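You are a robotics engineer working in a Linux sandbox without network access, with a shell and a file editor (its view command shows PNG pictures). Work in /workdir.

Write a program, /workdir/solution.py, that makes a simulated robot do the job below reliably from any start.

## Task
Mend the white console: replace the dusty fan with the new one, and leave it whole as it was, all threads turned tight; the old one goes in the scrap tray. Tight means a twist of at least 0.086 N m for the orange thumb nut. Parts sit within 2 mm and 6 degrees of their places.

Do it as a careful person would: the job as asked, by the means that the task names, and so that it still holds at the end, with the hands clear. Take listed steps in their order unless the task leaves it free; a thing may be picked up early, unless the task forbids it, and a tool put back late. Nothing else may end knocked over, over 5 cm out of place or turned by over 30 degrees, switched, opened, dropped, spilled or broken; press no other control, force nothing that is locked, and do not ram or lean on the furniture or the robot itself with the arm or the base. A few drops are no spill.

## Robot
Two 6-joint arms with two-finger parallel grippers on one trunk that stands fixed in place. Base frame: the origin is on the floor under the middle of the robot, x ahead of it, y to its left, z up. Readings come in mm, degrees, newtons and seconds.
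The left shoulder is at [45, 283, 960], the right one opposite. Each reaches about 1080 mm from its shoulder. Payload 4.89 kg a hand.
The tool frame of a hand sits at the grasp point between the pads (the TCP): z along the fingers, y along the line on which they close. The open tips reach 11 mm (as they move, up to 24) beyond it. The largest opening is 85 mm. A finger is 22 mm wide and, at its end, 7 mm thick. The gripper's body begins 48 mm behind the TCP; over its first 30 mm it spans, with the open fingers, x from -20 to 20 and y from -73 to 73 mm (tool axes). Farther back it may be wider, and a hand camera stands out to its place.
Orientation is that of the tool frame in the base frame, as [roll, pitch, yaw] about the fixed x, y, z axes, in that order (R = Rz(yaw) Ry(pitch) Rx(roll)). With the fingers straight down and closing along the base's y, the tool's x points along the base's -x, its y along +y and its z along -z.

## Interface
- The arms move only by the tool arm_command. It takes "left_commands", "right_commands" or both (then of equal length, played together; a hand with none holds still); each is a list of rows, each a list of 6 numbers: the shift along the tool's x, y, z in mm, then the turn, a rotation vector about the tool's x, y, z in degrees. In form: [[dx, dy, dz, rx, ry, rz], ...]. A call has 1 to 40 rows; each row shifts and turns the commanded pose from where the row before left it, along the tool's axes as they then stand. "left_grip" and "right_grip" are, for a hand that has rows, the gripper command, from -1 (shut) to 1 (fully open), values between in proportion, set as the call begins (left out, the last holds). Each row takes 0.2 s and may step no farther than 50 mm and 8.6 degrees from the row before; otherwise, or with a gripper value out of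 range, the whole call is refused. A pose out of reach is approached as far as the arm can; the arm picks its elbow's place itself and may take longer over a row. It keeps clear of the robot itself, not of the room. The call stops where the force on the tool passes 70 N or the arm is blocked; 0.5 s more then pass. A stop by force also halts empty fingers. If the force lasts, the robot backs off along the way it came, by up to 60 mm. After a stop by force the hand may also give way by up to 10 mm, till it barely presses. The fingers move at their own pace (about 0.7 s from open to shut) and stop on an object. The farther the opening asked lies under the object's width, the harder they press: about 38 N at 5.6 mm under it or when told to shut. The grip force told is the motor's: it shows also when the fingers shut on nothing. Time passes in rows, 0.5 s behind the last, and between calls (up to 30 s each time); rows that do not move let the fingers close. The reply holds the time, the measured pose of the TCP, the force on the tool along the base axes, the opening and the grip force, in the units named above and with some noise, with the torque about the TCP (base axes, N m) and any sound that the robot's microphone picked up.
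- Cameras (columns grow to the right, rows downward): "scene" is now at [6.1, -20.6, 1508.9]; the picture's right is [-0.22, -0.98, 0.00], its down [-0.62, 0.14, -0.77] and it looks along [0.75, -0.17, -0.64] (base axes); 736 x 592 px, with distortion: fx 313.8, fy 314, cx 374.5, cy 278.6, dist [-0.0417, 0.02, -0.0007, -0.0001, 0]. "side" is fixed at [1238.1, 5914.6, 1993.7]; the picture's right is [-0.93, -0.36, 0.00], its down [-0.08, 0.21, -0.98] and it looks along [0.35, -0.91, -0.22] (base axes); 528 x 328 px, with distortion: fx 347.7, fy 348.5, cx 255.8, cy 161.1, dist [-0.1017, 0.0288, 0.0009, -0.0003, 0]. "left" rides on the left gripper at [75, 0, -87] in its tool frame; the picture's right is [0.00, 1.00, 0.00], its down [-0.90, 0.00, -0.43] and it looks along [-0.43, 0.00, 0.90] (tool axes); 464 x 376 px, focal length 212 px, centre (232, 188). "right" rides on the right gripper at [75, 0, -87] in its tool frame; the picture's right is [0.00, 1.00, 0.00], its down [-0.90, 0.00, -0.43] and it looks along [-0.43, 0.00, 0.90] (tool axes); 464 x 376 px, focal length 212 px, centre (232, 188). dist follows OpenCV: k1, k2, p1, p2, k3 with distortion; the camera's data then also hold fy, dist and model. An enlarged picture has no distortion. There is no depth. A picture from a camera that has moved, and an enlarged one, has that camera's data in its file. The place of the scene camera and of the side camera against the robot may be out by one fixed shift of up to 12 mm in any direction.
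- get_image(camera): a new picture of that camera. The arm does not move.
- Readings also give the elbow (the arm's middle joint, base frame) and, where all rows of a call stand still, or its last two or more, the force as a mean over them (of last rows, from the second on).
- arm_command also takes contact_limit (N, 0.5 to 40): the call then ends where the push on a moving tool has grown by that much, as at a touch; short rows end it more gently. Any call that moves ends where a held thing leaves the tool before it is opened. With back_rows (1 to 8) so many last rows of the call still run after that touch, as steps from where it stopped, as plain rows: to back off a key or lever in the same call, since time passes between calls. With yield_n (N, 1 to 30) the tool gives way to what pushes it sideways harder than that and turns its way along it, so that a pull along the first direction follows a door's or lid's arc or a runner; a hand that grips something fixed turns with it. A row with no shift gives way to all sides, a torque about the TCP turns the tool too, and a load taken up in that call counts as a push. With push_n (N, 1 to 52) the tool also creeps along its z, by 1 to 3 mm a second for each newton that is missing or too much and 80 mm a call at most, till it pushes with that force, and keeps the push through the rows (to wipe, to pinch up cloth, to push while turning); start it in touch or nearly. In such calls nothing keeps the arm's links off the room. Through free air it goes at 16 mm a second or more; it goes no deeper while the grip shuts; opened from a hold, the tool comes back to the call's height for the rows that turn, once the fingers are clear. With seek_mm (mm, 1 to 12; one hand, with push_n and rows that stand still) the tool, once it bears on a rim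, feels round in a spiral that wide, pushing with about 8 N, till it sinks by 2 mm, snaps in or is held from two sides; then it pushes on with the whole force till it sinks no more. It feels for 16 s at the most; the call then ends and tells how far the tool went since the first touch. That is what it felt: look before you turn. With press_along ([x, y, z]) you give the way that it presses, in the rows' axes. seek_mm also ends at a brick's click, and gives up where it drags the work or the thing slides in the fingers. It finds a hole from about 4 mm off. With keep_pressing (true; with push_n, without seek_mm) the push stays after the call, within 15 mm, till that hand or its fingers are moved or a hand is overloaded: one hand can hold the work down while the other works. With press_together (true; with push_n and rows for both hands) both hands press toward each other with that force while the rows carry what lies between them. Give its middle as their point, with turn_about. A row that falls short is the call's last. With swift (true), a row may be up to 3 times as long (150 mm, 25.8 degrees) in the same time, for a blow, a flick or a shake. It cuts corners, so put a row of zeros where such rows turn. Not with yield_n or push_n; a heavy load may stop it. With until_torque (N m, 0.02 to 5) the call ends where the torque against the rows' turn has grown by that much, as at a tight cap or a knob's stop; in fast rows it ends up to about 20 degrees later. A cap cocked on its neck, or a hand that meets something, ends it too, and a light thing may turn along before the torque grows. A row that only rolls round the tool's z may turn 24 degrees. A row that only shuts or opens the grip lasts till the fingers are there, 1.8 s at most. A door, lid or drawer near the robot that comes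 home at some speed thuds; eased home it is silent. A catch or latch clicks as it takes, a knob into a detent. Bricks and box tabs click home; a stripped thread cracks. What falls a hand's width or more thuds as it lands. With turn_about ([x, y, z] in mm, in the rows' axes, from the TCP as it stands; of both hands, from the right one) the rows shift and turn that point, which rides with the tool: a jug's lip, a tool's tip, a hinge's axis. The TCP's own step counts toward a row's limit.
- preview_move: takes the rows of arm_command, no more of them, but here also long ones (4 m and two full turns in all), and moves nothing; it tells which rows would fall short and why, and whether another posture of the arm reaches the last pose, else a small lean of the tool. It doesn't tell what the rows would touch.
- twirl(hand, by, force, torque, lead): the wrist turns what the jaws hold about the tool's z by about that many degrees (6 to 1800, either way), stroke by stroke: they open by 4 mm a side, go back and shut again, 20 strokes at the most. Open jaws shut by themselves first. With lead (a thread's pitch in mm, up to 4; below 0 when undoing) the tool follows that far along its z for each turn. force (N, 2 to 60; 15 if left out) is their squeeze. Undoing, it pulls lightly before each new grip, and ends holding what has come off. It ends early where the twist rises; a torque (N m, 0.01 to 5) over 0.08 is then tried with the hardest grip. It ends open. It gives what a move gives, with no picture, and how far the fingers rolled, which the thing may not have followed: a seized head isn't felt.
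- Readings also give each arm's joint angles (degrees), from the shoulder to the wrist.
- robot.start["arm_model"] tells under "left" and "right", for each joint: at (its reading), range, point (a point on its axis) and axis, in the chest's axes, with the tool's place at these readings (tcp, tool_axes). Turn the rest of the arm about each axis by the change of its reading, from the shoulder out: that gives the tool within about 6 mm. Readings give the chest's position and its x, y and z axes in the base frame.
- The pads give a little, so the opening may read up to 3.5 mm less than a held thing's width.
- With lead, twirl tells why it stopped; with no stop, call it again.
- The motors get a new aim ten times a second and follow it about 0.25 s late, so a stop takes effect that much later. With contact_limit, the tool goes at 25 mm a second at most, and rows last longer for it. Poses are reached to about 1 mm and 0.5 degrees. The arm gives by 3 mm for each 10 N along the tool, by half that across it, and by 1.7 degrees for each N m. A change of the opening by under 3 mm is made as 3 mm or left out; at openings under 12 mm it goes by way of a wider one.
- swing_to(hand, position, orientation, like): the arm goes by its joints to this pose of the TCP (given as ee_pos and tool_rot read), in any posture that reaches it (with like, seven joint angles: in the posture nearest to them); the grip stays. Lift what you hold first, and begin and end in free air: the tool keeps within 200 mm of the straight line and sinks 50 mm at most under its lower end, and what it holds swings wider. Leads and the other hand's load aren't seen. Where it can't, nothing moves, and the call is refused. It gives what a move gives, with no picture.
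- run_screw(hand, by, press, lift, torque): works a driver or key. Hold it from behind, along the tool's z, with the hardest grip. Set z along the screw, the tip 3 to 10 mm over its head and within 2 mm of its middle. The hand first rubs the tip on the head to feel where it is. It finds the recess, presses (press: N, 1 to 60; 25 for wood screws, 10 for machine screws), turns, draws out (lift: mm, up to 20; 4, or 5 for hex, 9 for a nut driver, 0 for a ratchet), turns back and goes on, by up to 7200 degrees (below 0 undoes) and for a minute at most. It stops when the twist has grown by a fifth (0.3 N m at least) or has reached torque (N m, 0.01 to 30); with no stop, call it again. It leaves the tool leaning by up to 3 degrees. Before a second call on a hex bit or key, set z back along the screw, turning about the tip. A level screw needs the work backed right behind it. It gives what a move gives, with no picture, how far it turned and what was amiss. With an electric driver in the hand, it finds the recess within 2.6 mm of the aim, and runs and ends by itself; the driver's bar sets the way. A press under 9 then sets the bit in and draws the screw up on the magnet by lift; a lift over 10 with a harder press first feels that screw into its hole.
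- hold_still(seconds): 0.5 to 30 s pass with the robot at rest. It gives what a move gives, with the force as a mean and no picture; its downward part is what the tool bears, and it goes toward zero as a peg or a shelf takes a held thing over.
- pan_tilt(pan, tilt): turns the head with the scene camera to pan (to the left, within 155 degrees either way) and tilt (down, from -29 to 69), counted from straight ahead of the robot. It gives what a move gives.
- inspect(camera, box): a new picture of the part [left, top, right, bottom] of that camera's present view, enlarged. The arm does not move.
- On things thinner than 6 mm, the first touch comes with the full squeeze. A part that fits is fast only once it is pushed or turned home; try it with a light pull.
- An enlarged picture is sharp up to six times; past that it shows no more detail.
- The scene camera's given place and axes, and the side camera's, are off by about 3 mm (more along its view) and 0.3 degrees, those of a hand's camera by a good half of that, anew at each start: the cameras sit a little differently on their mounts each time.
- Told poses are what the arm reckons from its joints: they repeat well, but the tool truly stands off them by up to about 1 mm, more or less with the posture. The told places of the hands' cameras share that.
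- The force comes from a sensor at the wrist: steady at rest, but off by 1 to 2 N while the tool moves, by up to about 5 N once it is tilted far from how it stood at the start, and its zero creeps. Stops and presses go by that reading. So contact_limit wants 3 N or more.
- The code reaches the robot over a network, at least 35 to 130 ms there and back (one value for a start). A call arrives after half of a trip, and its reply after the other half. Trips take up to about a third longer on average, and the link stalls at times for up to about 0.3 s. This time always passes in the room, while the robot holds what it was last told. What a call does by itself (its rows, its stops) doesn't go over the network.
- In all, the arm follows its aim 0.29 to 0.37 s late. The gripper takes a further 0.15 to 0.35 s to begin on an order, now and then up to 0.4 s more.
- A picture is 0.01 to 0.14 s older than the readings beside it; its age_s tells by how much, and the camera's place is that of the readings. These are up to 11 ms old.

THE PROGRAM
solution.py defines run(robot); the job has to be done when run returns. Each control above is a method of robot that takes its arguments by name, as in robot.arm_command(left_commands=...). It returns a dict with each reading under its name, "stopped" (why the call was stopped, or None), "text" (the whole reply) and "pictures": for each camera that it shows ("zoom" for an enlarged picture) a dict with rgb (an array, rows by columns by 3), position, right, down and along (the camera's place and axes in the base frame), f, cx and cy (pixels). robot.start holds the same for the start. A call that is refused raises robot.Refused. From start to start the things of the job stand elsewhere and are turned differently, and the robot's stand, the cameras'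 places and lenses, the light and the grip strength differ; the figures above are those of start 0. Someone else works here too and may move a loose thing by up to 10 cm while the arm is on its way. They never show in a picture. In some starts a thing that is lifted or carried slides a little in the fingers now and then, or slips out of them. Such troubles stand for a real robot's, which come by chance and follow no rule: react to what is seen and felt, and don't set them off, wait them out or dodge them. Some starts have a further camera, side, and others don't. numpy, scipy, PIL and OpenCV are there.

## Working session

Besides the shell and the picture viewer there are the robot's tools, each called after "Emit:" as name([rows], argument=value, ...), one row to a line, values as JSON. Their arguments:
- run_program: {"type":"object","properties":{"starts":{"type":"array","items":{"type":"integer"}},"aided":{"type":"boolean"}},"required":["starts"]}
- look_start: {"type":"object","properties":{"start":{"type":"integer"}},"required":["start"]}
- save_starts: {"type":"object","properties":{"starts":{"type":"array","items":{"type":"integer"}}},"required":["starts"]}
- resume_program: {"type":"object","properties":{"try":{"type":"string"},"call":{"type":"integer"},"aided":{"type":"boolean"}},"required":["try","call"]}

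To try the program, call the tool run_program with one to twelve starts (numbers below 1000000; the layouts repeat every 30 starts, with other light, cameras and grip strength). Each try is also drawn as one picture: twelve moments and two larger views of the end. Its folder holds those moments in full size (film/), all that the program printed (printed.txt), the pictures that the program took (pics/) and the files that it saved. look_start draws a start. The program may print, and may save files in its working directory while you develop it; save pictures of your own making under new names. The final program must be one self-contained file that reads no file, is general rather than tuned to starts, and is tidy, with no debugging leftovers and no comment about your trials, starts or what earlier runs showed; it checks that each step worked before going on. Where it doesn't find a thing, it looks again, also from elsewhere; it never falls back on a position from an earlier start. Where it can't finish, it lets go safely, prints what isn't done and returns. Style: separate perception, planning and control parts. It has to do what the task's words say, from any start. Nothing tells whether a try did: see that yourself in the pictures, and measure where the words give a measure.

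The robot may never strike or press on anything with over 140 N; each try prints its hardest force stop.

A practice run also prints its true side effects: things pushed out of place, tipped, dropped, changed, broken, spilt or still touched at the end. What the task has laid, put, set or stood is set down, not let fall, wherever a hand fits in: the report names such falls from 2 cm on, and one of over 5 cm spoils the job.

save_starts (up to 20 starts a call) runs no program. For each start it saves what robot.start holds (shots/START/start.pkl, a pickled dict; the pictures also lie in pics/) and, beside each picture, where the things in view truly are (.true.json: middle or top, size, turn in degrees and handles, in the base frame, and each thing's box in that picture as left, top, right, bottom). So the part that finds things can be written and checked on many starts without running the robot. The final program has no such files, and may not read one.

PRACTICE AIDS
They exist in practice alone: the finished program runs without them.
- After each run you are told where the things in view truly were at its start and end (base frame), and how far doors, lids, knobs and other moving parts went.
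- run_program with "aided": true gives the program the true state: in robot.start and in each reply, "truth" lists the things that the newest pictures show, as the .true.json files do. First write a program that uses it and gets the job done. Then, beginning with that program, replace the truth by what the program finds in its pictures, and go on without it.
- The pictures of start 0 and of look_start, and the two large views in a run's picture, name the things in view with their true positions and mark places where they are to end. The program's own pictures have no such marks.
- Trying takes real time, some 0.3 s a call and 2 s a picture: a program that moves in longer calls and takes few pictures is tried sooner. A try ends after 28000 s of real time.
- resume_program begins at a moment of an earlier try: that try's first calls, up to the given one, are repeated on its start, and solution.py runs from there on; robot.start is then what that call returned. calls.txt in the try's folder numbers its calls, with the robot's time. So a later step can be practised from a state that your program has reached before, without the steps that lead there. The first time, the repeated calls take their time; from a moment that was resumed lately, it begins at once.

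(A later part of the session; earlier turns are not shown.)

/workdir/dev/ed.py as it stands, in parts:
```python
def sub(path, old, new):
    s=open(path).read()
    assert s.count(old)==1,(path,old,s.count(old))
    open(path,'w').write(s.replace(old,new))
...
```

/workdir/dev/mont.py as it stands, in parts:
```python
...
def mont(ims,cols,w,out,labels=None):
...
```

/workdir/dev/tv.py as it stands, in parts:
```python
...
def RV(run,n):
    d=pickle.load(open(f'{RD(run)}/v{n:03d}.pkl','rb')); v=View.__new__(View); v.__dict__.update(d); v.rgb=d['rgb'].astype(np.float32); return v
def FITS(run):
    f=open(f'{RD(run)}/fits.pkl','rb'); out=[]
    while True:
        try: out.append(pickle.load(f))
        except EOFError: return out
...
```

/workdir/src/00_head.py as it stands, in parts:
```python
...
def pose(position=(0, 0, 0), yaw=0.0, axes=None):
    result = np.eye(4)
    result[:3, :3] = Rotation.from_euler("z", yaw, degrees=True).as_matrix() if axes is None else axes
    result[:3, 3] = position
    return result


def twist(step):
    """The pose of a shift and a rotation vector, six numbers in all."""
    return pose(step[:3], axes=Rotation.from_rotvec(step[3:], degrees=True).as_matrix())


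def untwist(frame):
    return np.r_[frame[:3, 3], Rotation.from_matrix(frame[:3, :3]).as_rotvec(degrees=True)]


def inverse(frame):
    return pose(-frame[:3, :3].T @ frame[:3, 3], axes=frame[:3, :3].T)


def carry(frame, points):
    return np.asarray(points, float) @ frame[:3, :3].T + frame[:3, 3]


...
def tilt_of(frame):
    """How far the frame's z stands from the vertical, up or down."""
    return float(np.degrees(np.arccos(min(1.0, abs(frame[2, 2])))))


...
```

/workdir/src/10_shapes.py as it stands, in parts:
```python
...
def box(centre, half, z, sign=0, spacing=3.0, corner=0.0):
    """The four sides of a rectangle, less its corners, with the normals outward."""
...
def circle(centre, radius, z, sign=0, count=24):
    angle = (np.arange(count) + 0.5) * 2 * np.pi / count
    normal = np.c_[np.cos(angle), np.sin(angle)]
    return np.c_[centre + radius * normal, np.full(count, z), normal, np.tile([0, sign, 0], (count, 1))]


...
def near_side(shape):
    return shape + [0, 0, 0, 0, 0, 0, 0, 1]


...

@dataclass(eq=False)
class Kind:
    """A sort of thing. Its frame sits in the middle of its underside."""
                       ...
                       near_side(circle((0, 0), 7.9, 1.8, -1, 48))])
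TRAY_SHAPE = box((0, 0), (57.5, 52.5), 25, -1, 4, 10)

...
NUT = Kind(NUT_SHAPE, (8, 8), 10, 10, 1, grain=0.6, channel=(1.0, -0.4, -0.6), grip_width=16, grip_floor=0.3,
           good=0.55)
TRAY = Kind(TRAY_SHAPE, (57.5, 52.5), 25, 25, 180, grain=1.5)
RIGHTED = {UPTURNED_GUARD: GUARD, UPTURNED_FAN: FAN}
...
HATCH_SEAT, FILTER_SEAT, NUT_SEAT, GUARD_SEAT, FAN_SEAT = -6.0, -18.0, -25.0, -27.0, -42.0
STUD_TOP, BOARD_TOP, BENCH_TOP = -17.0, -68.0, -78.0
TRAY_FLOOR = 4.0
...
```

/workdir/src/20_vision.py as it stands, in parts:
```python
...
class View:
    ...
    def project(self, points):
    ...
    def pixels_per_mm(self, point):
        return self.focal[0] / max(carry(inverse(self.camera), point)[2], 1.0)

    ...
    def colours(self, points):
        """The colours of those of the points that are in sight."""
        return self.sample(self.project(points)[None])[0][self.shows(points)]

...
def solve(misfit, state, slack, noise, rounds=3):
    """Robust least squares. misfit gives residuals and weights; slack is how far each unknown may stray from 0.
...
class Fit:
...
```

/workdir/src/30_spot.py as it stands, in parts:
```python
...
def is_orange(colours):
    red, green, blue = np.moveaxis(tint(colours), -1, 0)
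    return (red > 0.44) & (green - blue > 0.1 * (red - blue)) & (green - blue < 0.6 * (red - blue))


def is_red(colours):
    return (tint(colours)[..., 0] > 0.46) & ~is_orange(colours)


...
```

View /workdir/dev/t.png

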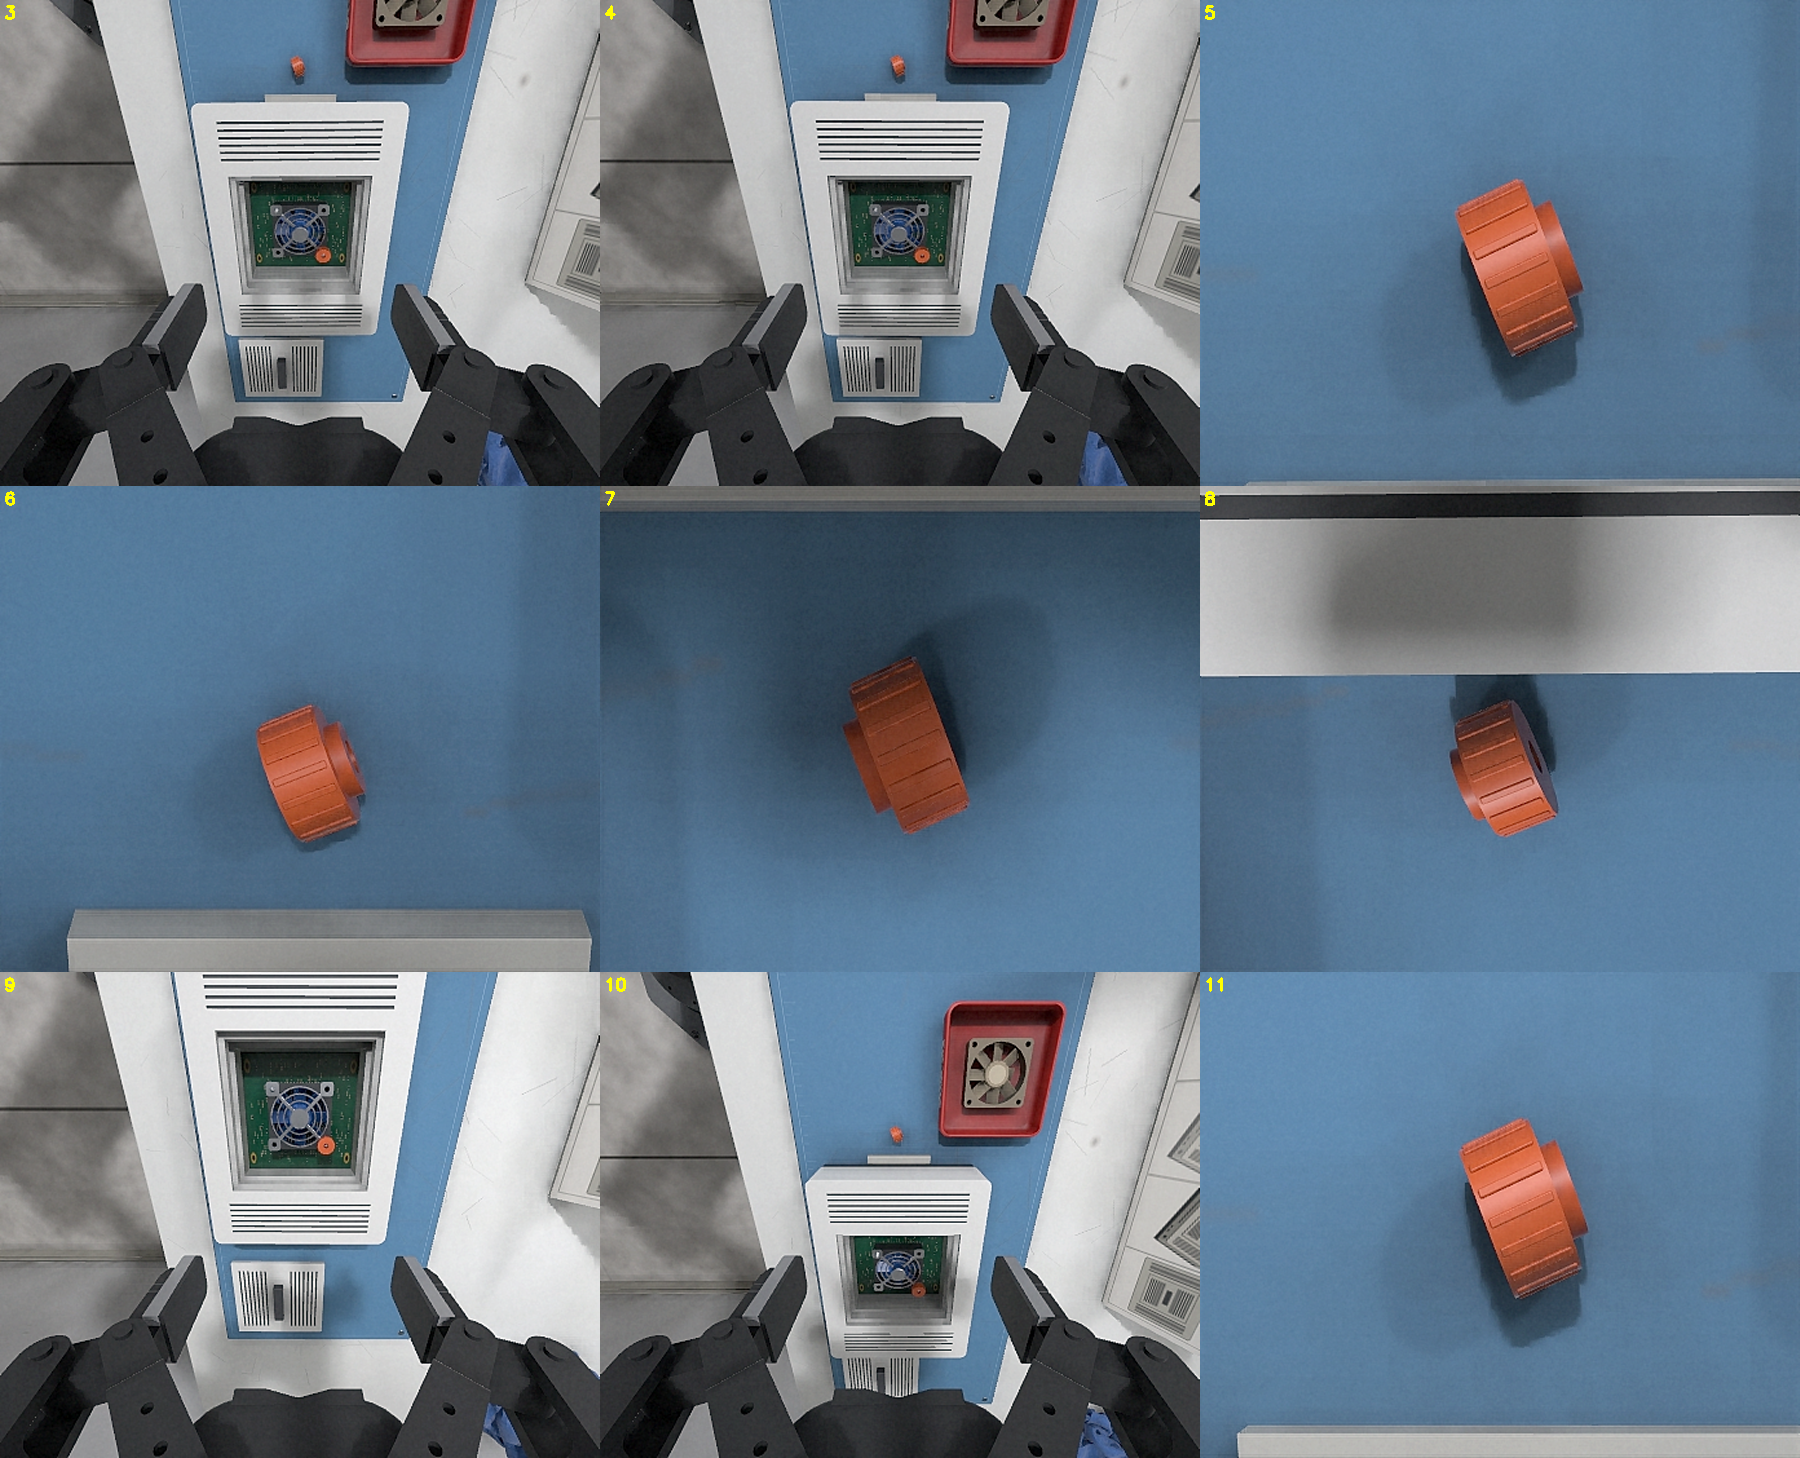

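```bash
cd /workdir && cat dev/ed.py && python3 - <<'PY'
exec(open('dev/ed.py').read())
sub(S,'''TRAY_SHAPE = box(''','''UPTURNED_NUT_SHAPE = np.vstack([circle((0, 0), 8.0, 7, -1, 48), circle((0, 0), 2.2, 10, 1, 32),
                                near_side(circle((0, 0), 7.9, 0, -1, 48))])
NUT_HULL = np.vstack([circle((0, 0), radius, z)[:, :3] for radius, z in ((4.7, 0), (8.1, 3), (8.1, 10))])
NUT_MIDDLE = pose((0, 0, 6.5))      # of the knurled part, over the collar
TRAY_SHAPE = box(''')
sub(S,'''TRAY = Kind(''','''UPTURNED_NUT = replace(NUT, shape=UPTURNED_NUT_SHAPE, face=7)
TRAY = Kind(''')
sub(S,'STUD_TOP, BOARD_TOP, BENCH_TOP = -17.0, -68.0, -78.0','BOARD_TOP, BENCH_TOP = -68.0, -78.0')
sub(H,'''def untwist(''','''def pitched(angle):
    return twist(np.r_[0, 0, 0, 0, angle, 0])


def untwist(''')
sub(T,'''@dataclass(eq=False)
class Part:''','''def orange_patch(view, point):
    """The pixels of the orange patch that is nearest to a point and not too small for a nut, or None."""
    mask = cv2.morphologyEx(is_orange(view.rgb).astype(np.uint8), cv2.MORPH_OPEN, np.ones((3, 3)))
    _, labels, stats, middles = cv2.connectedComponentsWithStats(mask)
    large = 1 + np.flatnonzero(stats[1:, cv2.CC_STAT_AREA] > 50 * view.pixels_per_mm(point) ** 2)
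    if not len(large):
        return None
    return np.argwhere(labels == large[np.linalg.norm(middles[large] - view.project(point), axis=1).argmin()])[:, ::-1]


def extents(patches):
    """How far each patch of pixels reaches in each of a number of directions."""
    return np.concatenate([(pixels @ circle((0, 0), 1, 0)[:, :2].T).max(0) for pixels in patches])


def locate_toppled_nut(views, guess):
    """Fits of a nut that lies at a steep tilt near a guess, by its outlines in pictures from different places."""
    def misfit(middle):
        hull = carry(middle @ inverse(NUT_MIDDLE), NUT_HULL)
        return extents([view.project(hull) for view in views]) - outlines, np.ones(len(outlines))

    patches = [orange_patch(view, guess[:3, 3]) for view in views]
    if any(patch is None for patch in patches):
        return []
    outlines, scale, fits = extents(patches), views[0].pixels_per_mm(guess[:3, 3]), []
    for yaw, tilt in product(range(0, 360, 60), (50, 130)):
        start = guess @ NUT_MIDDLE @ pose(yaw=yaw) @ pitched(tilt)
        state = solve(lambda s: misfit(start @ twist(s)), np.zeros(6), np.array([30, 30, 30, 40, 40, 1]), 1.0, rounds=12)
        residual, _ = misfit(start @ twist(state))
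        quality = np.exp(-(residual / scale / 0.6) ** 2).mean()
        fits.append(Fit(NUT, start @ twist(state) @ inverse(NUT_MIDDLE), quality, seen=1.0))
    return [found for found in fits if tilt_of(found.place) > 15]


@dataclass(eq=False)
class Part:''')
PY
cat > dev/t12.py <<'PY'
exec(open('dev/tv.py').read())
import sys
def test(run,a,b,gs=None):
    F=[f for f in FITS(run) if f[0]==a]; vs=[RV(run,a),RV(run,b)]; g=F[0][2][-1]; C=inverse(vs[0].console)
    t=time.time(); fs=sorted(locate_toppled_nut(vs,g),key=lambda f:-f.merit); t=time.time()-t
    print(run,a,'guess',(C@g)[:3,3],'%.1fs'%t)
    for f in fs[:3]:
        m=C@f.place@NUT_MIDDLE; print('   q %.2f'%f.merit,m[:3,3],'axis',m[:3,2],'fall %.0f'%np.degrees(np.arccos(m[2,2])))
    return vs,fs
if __name__=='__main__':
    ims=[]
    for a in (5,7,11,13,16,18): 
        vs,fs=test('050_start84',a,a+1)
        for v in vs:
            im=np.clip(v.rgb[:,:,::-1],0,255).astype(np.uint8).copy()
            p=orange_patch(v,fs[0].place[:3,3]); im[p[:,1],p[:,0],0]=200
            for q in v.project(carry(fs[0].place,NUT_HULL)): cv2.circle(im,tuple(q.round().astype(int)),1,(0,255,0),-1)
            ims.append(im)
    mont(ims,4,460,'dev/t.png',[str(i) for i in range(len(ims))])
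    for a in (39,44): test('049_start84',a,a+1)
PY
python3 dev/t12.py
```

```text
def sub(path, old, new):
    s=open(path).read()
    assert s.count(old)==1,(path,old,s.count(old))
    open(path,'w').write(s.replace(old,new))
def cut(path, a, b, new):
    s=open(path).read(); i=s.index(a); j=s.index(b,i)
    open(path,'w').write(s[:i]+new+s[j:])
H='src/00_head.py'; S='src/10_shapes.py'; V='src/20_vision.py'; T='src/30_spot.py'; P='src/40_plan.py'; A='src/50_arm.py'; J='src/60_job.py'
050_start84 5 guess [-157.55   -3.05  -76.51] 0.1s
   q 0.76 [-157.06   -2.73  -60.38] axis [ 0.37 -0.93  0.  ] fall 90
   q 0.76 [-157.     -2.76  -60.46] axis [ 0.37 -0.93  0.03] fall 89
   q 0.75 [-157.02   -2.78  -60.37] axis [ 0.36 -0.93  0.03] fall 88
050_start84 7 guess [-157.55   -3.05  -76.51] 0.1s
   q 0.52 [-157.67   -2.98  -60.8 ] axis [ 0.35 -0.93 -0.11] fall 96
   q 0.52 [-157.66   -2.95  -60.44] axis [ 0.38 -0.92 -0.07] fall 94
   q 0.52 [-157.71   -2.93  -60.47] axis [ 0.37 -0.92 -0.1 ] fall 96
050_start84 11 guess [-154.29   -3.8   -78.63] 0.1s
   q 0.75 [-156.96   -2.93  -61.28] axis [ 0.37 -0.93  0.  ] fall 90
   q 0.75 [-157.06   -2.89  -61.1 ] axis [ 0.37 -0.93 -0.02] fall 91
   q 0.69 [-156.9    -3.14  -61.12] axis [ 0.29 -0.94  0.18] fall 80
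050_start84 13 guess [-154.29   -3.8   -78.63] 0.1s
   q 0.60 [-157.6    -2.8   -61.69] axis [ 0.35 -0.93 -0.06] fall 93
   q 0.60 [-157.55   -2.91  -61.66] axis [ 0.36 -0.93  0.03] fall 88
   q 0.60 [-157.63   -2.79  -61.72] axis [ 0.35 -0.93 -0.09] fall 95
050_start84 16 guess [-157.81   -0.1   -78.08] 0.1s
   q 0.75 [-156.97   -2.95  -60.75] axis [ 0.36 -0.93  0.05] fall 87
   q 0.75 [-157.     -2.89  -60.88] axis [ 0.36 -0.93  0.01] fall 89
   q 0.74 [-156.99   -2.97  -60.64] axis [ 0.36 -0.93  0.05] fall 87
050_start84 18 guess [-157.81   -0.1   -78.08] 0.1s
   q 0.62 [-157.61   -3.04  -62.15] axis [ 0.35 -0.94  0.02] fall 89
   q 0.61 [-157.67   -2.96  -61.91] axis [ 0.36 -0.93 -0.07] fall 94
   q 0.57 [-157.71   -2.92  -61.18] axis [ 0.37 -0.92 -0.08] fall 95
049_start84 39 guess [-247.26  -11.69  -68.66] 0.1s
   q 0.69 [-246.72  -11.03  -60.64] axis [-0.37 -0.61 -0.7 ] fall 135
   q 0.69 [-246.7   -11.06  -60.84] axis [-0.68  0.05 -0.73] fall 137
   q 0.69 [-246.7   -11.08  -60.73] axis [-0.36  0.6  -0.71] fall 135
049_start84 44 guess [-160.34  -83.14  -68.59] 0.1s
   q 0.69 [-159.75  -82.34  -60.55] axis [-0.36 -0.6  -0.72] fall 136
   q 0.68 [-159.78  -82.41  -60.06] axis [-0.4   0.58 -0.7 ] fall 135
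   q 0.67 [-159.75  -82.41  -60.45] axis [-0.67  0.02 -0.74] fall 138
```

View /workdir/dev/t.png

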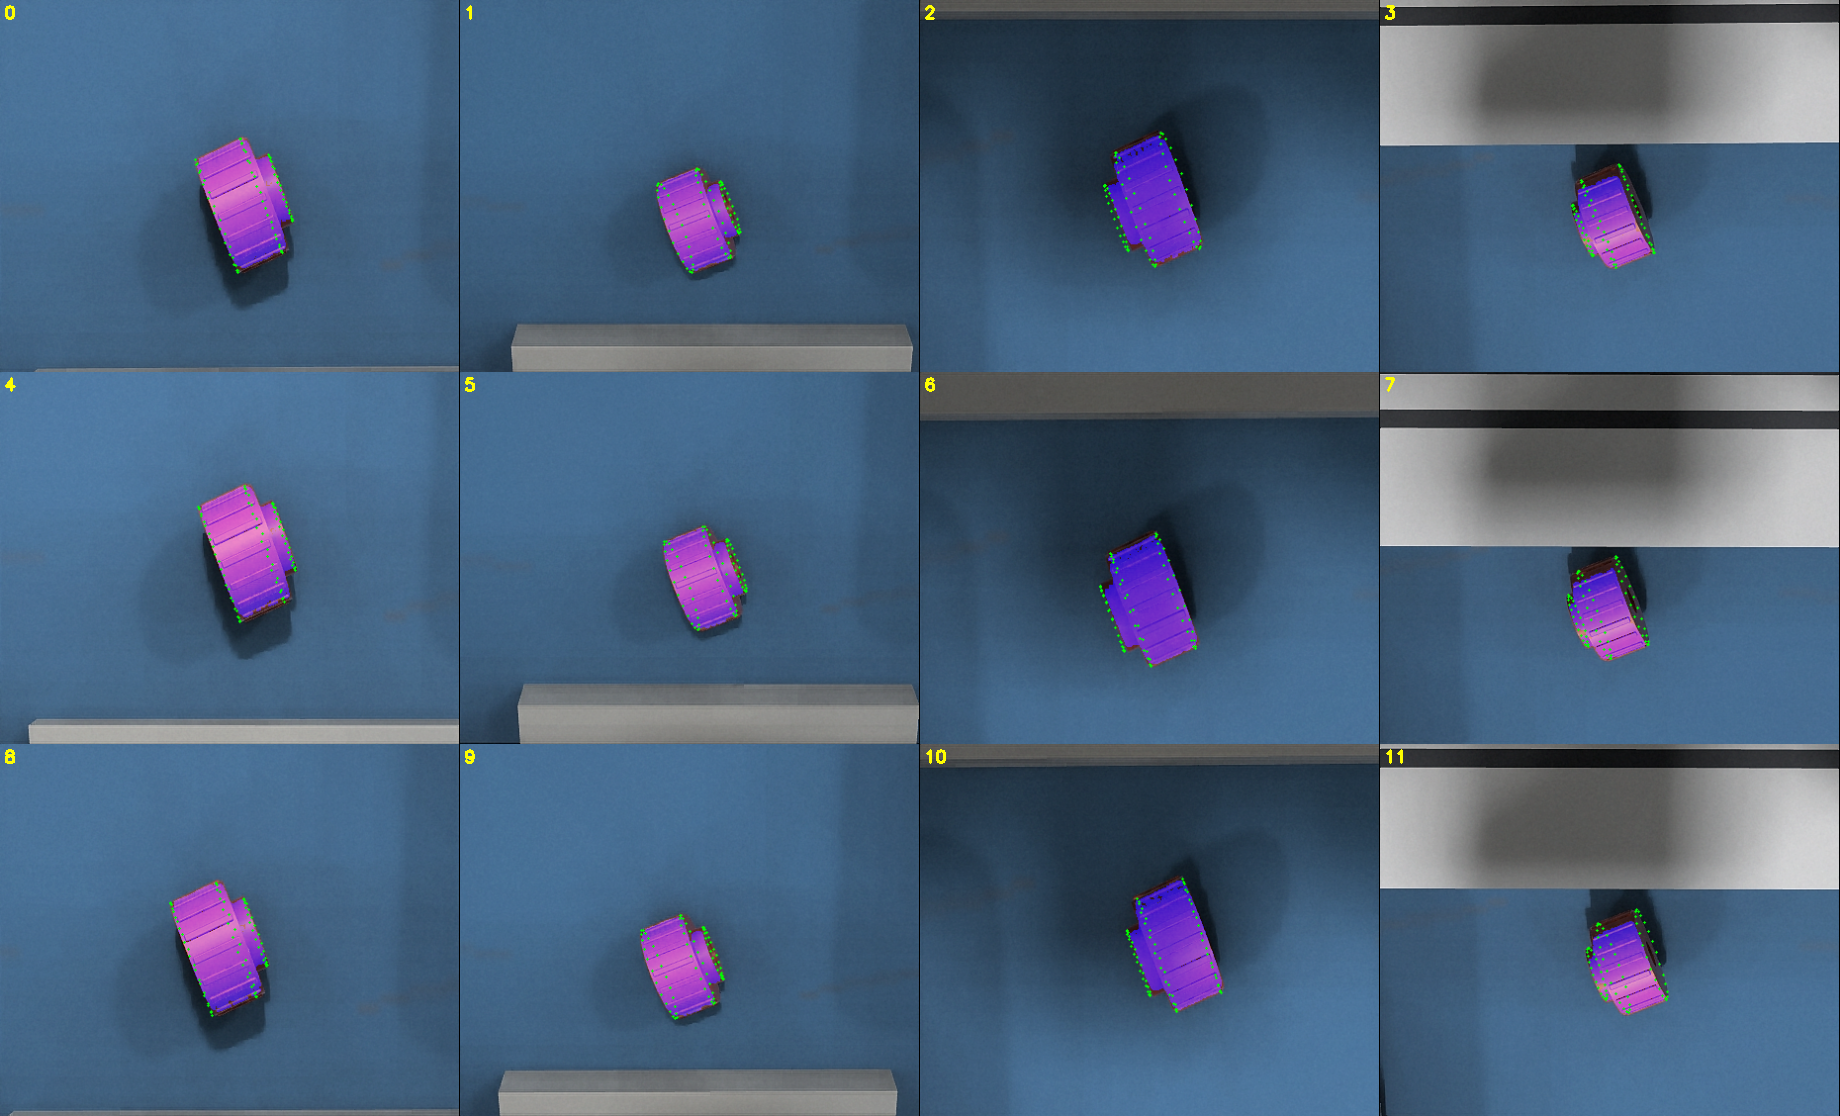

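```bash
cd /workdir && python3 - <<'PY'
exec(open('dev/tv.py').read())
v=RV('050_start84',8); print(v.rgb.shape)
for y in range(160,200,3):
    print(y,*[str(v.rgb[y,x].astype(int)) for x in range(215,262,6)])
print()
for y in range(200,262,6):
    print(y,*[str(v.rgb[y,x].astype(int)) for x in range(232,268,5)])
PY
```

```text
(376, 464, 3)
160 [25 37 48] [19 30 39] [15 21 28] [13 21 29] [19 28 35] [17 27 37] [18 28 37] [18 30 39]
163 [25 37 49] [17 24 33] [13 19 26] [12 19 26] [18 26 34] [16 25 34] [18 28 35] [18 26 36]
166 [23 35 44] [18 26 33] [15 21 26] [12 13 18] [54 47 53] [12 18 26] [15 23 31] [17 27 34]
169 [23 30 40] [18 23 32] [57 46 45] [76 51 49] [40 23 26] [54 48 55] [10 19 27] [16 26 33]
172 [17 26 34] [62 51 52] [60 34 31] [49 20 16] [45 23 24] [49 39 49] [13 23 31] [16 24 34]
175 [30 15 16] [56 27 23] [55 29 26] [43 26 25] [49 24 24] [49 38 49] [15 21 28] [16 23 32]
178 [40 18 12] [55 30 32] [49 26 24] [55 30 28] [45 16 11] [46 37 45] [31 29 37] [15 23 29]
181 [50 31 32] [53 26 24] [55 27 21] [76 29 19] [84 41 34] [49 38 45] [50 43 51] [13 23 29]
184 [48 27 25] [60 29 23] [119  62  51] [61 17  8] [65 29 22] [53 39 45] [50 43 52] [13 21 28]
187 [50 21 17] [127  76  64] [65 25 18] [70 32 24] [71 32 23] [59 35 35] [54 43 53] [16 21 29]
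190 [135  78  67] [70 30 20] [71 29 21] [76 32 21] [85 40 28] [85 43 38] [49 40 47] [ 9 10 19]
193 [67 32 22] [69 30 21] [81 35 23] [86 38 24] [101  44  29] [103  49  36] [53 42 51] [60 52 63]
196 [68 30 20] [77 36 24] [83 31 19] [93 40 26] [143  65  44] [106  42  23] [57 46 54] [50 42 51]
199 [83 36 23] [90 38 22] [104  43  26] [171  93  72] [120  50  28] [113  47  27] [52 41 49] [61 52 59]

200 [167  88  69] [112  42  23] [115  48  27] [119  49  29] [56 46 55] [62 51 56] [13 19 26] [15 24 29]
206 [118  49  28] [130  53  34] [136  57  34] [135  58  36] [63 34 33] [33 15 13] [49 44 57] [11 18 28]
212 [137  59  38] [103  27   7] [146  59  35] [145  58  34] [145  63  42] [56 47 57] [48 34 36] [ 9 15 23]
218 [146  58  33] [172  81  59] [158  64  37] [158  65  42] [170  73  50] [62 32 37] [15  0  5] [61 59 73]
224 [163  68  43] [168  72  49] [170  76  52] [174  84  63] [178  92  74] [182 104  90] [60 53 70] [55 53 68]
230 [175  84  64] [179  91  72] [130  54  38] [182 102  87] [195 117 102] [162  81  66] [57 27 36] [59 57 71]
236 [184 104  88] [201 118 104] [182  96  81] [217 136 121] [209 126 113] [206 117 100] [202 107  87] [61 55 70]
242 [215 133 121] [207 126 112] [209 118 102] [200 106  84] [201 102  79] [157  66  45] [190  94  69] [186 106  89]
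248 [199 103  84] [201  98  75] [156  65  43] [190  97  74] [195  84  55] [197  82  49] [193  77  42] [190  75  40]
254 [196  98  74] [200  85  55] [189  78  45] [189  76  40] [192  75  39] [195  83  51] [149  54  29] [165  65  44]
260 [192  77  40] [188  75  39] [200  88  54] [167  64  37] [173  68  39] [184  85  66] [165  93  86] [ 81  91 117]
```

```bash
cd /workdir && python3 - <<'PY'
exec(open('dev/ed.py').read())
sub(T,'''    mask = cv2.morphologyEx(is_orange(view.rgb).astype(np.uint8), cv2.MORPH_OPEN, np.ones((3, 3)))
''','''    colours = cv2.GaussianBlur(view.rgb, (0, 0), 1)
    shaded = (colours[..., 0] > 1.15 * colours[..., 1] + 1) & (colours[..., 0] < 90) & ~is_red(colours)
    mask = cv2.morphologyEx((is_orange(colours) | shaded).astype(np.uint8), cv2.MORPH_OPEN, np.ones((3, 3)))
''')
sub(S,'((4.7, 0), (8.1, 3), (8.1, 10))','((4.7, 0), (8.1, 2.2), (8.1, 10))')
sub(S,'NUT_MIDDLE = pose((0, 0, 6.5))','NUT_MIDDLE = pose((0, 0, 6.0))')
sub(S,'circle((0, 0), 8.0, 7, -1, 48)','circle((0, 0), 8.0, 8, -1, 48)')
sub(S,'UPTURNED_NUT_SHAPE, face=7','UPTURNED_NUT_SHAPE, face=8')
PY
python3 dev/t12.py
```

```text
050_start84 5 guess [-157.55   -3.05  -76.51] 0.1s
   q 0.78 [-156.94   -2.32  -60.91] axis [ 0.37 -0.93  0.01] fall 90
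   q 0.78 [-156.88   -2.37  -60.91] axis [ 0.37 -0.93  0.05] fall 87
   q 0.78 [-156.88   -2.38  -60.88] axis [ 0.36 -0.93  0.04] fall 88
050_start84 7 guess [-157.55   -3.05  -76.51] 0.1s
   q 0.79 [-157.5    -2.52  -60.91] axis [ 0.39 -0.92 -0.06] fall 94
   q 0.79 [-157.47   -2.49  -60.82] axis [ 0.38 -0.93 -0.04] fall 93
   q 0.77 [-157.58   -2.42  -61.03] axis [ 0.32 -0.94 -0.09] fall 95
050_start84 11 guess [-154.29   -3.8   -78.63] 0.1s
   q 0.75 [-156.96   -2.55  -61.38] axis [ 0.37 -0.93  0.02] fall 89
   q 0.75 [-156.91   -2.55  -61.45] axis [ 0.37 -0.93  0.03] fall 88
   q 0.74 [-156.92   -2.56  -61.43] axis [ 0.36 -0.93  0.03] fall 88
050_start84 13 guess [-154.29   -3.8   -78.63] 0.1s
   q 0.80 [-157.4    -2.37  -61.02] axis [ 0.38 -0.92 -0.06] fall 93
   q 0.80 [-157.36   -2.36  -60.87] axis [ 0.38 -0.92 -0.04] fall 92
   q 0.78 [-157.44   -2.3   -61.12] axis [ 0.34 -0.94 -0.05] fall 93
050_start84 16 guess [-157.81   -0.1   -78.08] 0.1s
   q 0.75 [-156.95   -2.31  -61.63] axis [ 0.38 -0.93 -0.04] fall 92
   q 0.74 [-156.87   -2.52  -61.08] axis [ 0.37 -0.92  0.08] fall 86
   q 0.74 [-156.87   -2.53  -61.08] axis [ 0.35 -0.93  0.07] fall 86
050_start84 18 guess [-157.81   -0.1   -78.08] 0.1s
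   q 0.83 [-157.5    -2.42  -61.66] axis [ 0.37 -0.93 -0.04] fall 92
   q 0.83 [-157.44   -2.42  -61.49] axis [ 0.37 -0.93 -0.03] fall 92
   q 0.80 [-157.51   -2.39  -61.6 ] axis [ 0.32 -0.94 -0.09] fall 95
049_start84 39 guess [-247.26  -11.69  -68.66] 0.1s
   q 0.61 [-246.93  -11.04  -62.29] axis [ 0.76 -0.02 -0.65] fall 130
   q 0.61 [-246.77  -11.05  -62.4 ] axis [-0.76  0.02  0.65] fall 50
   q 0.57 [-246.68  -11.02  -61.03] axis [-0.28  0.77  0.57] fall 55
049_start84 44 guess [-160.34  -83.14  -68.59] 0.1s
   q 0.59 [-159.72  -82.46  -60.5 ] axis [-0.29 -0.77  0.57] fall 55
   q 0.59 [-159.62  -82.3   -60.35] axis [-0.38 -0.65 -0.65] fall 131
   q 0.59 [-159.73  -82.39  -60.51] axis [-0.28  0.77  0.57] fall 55
```

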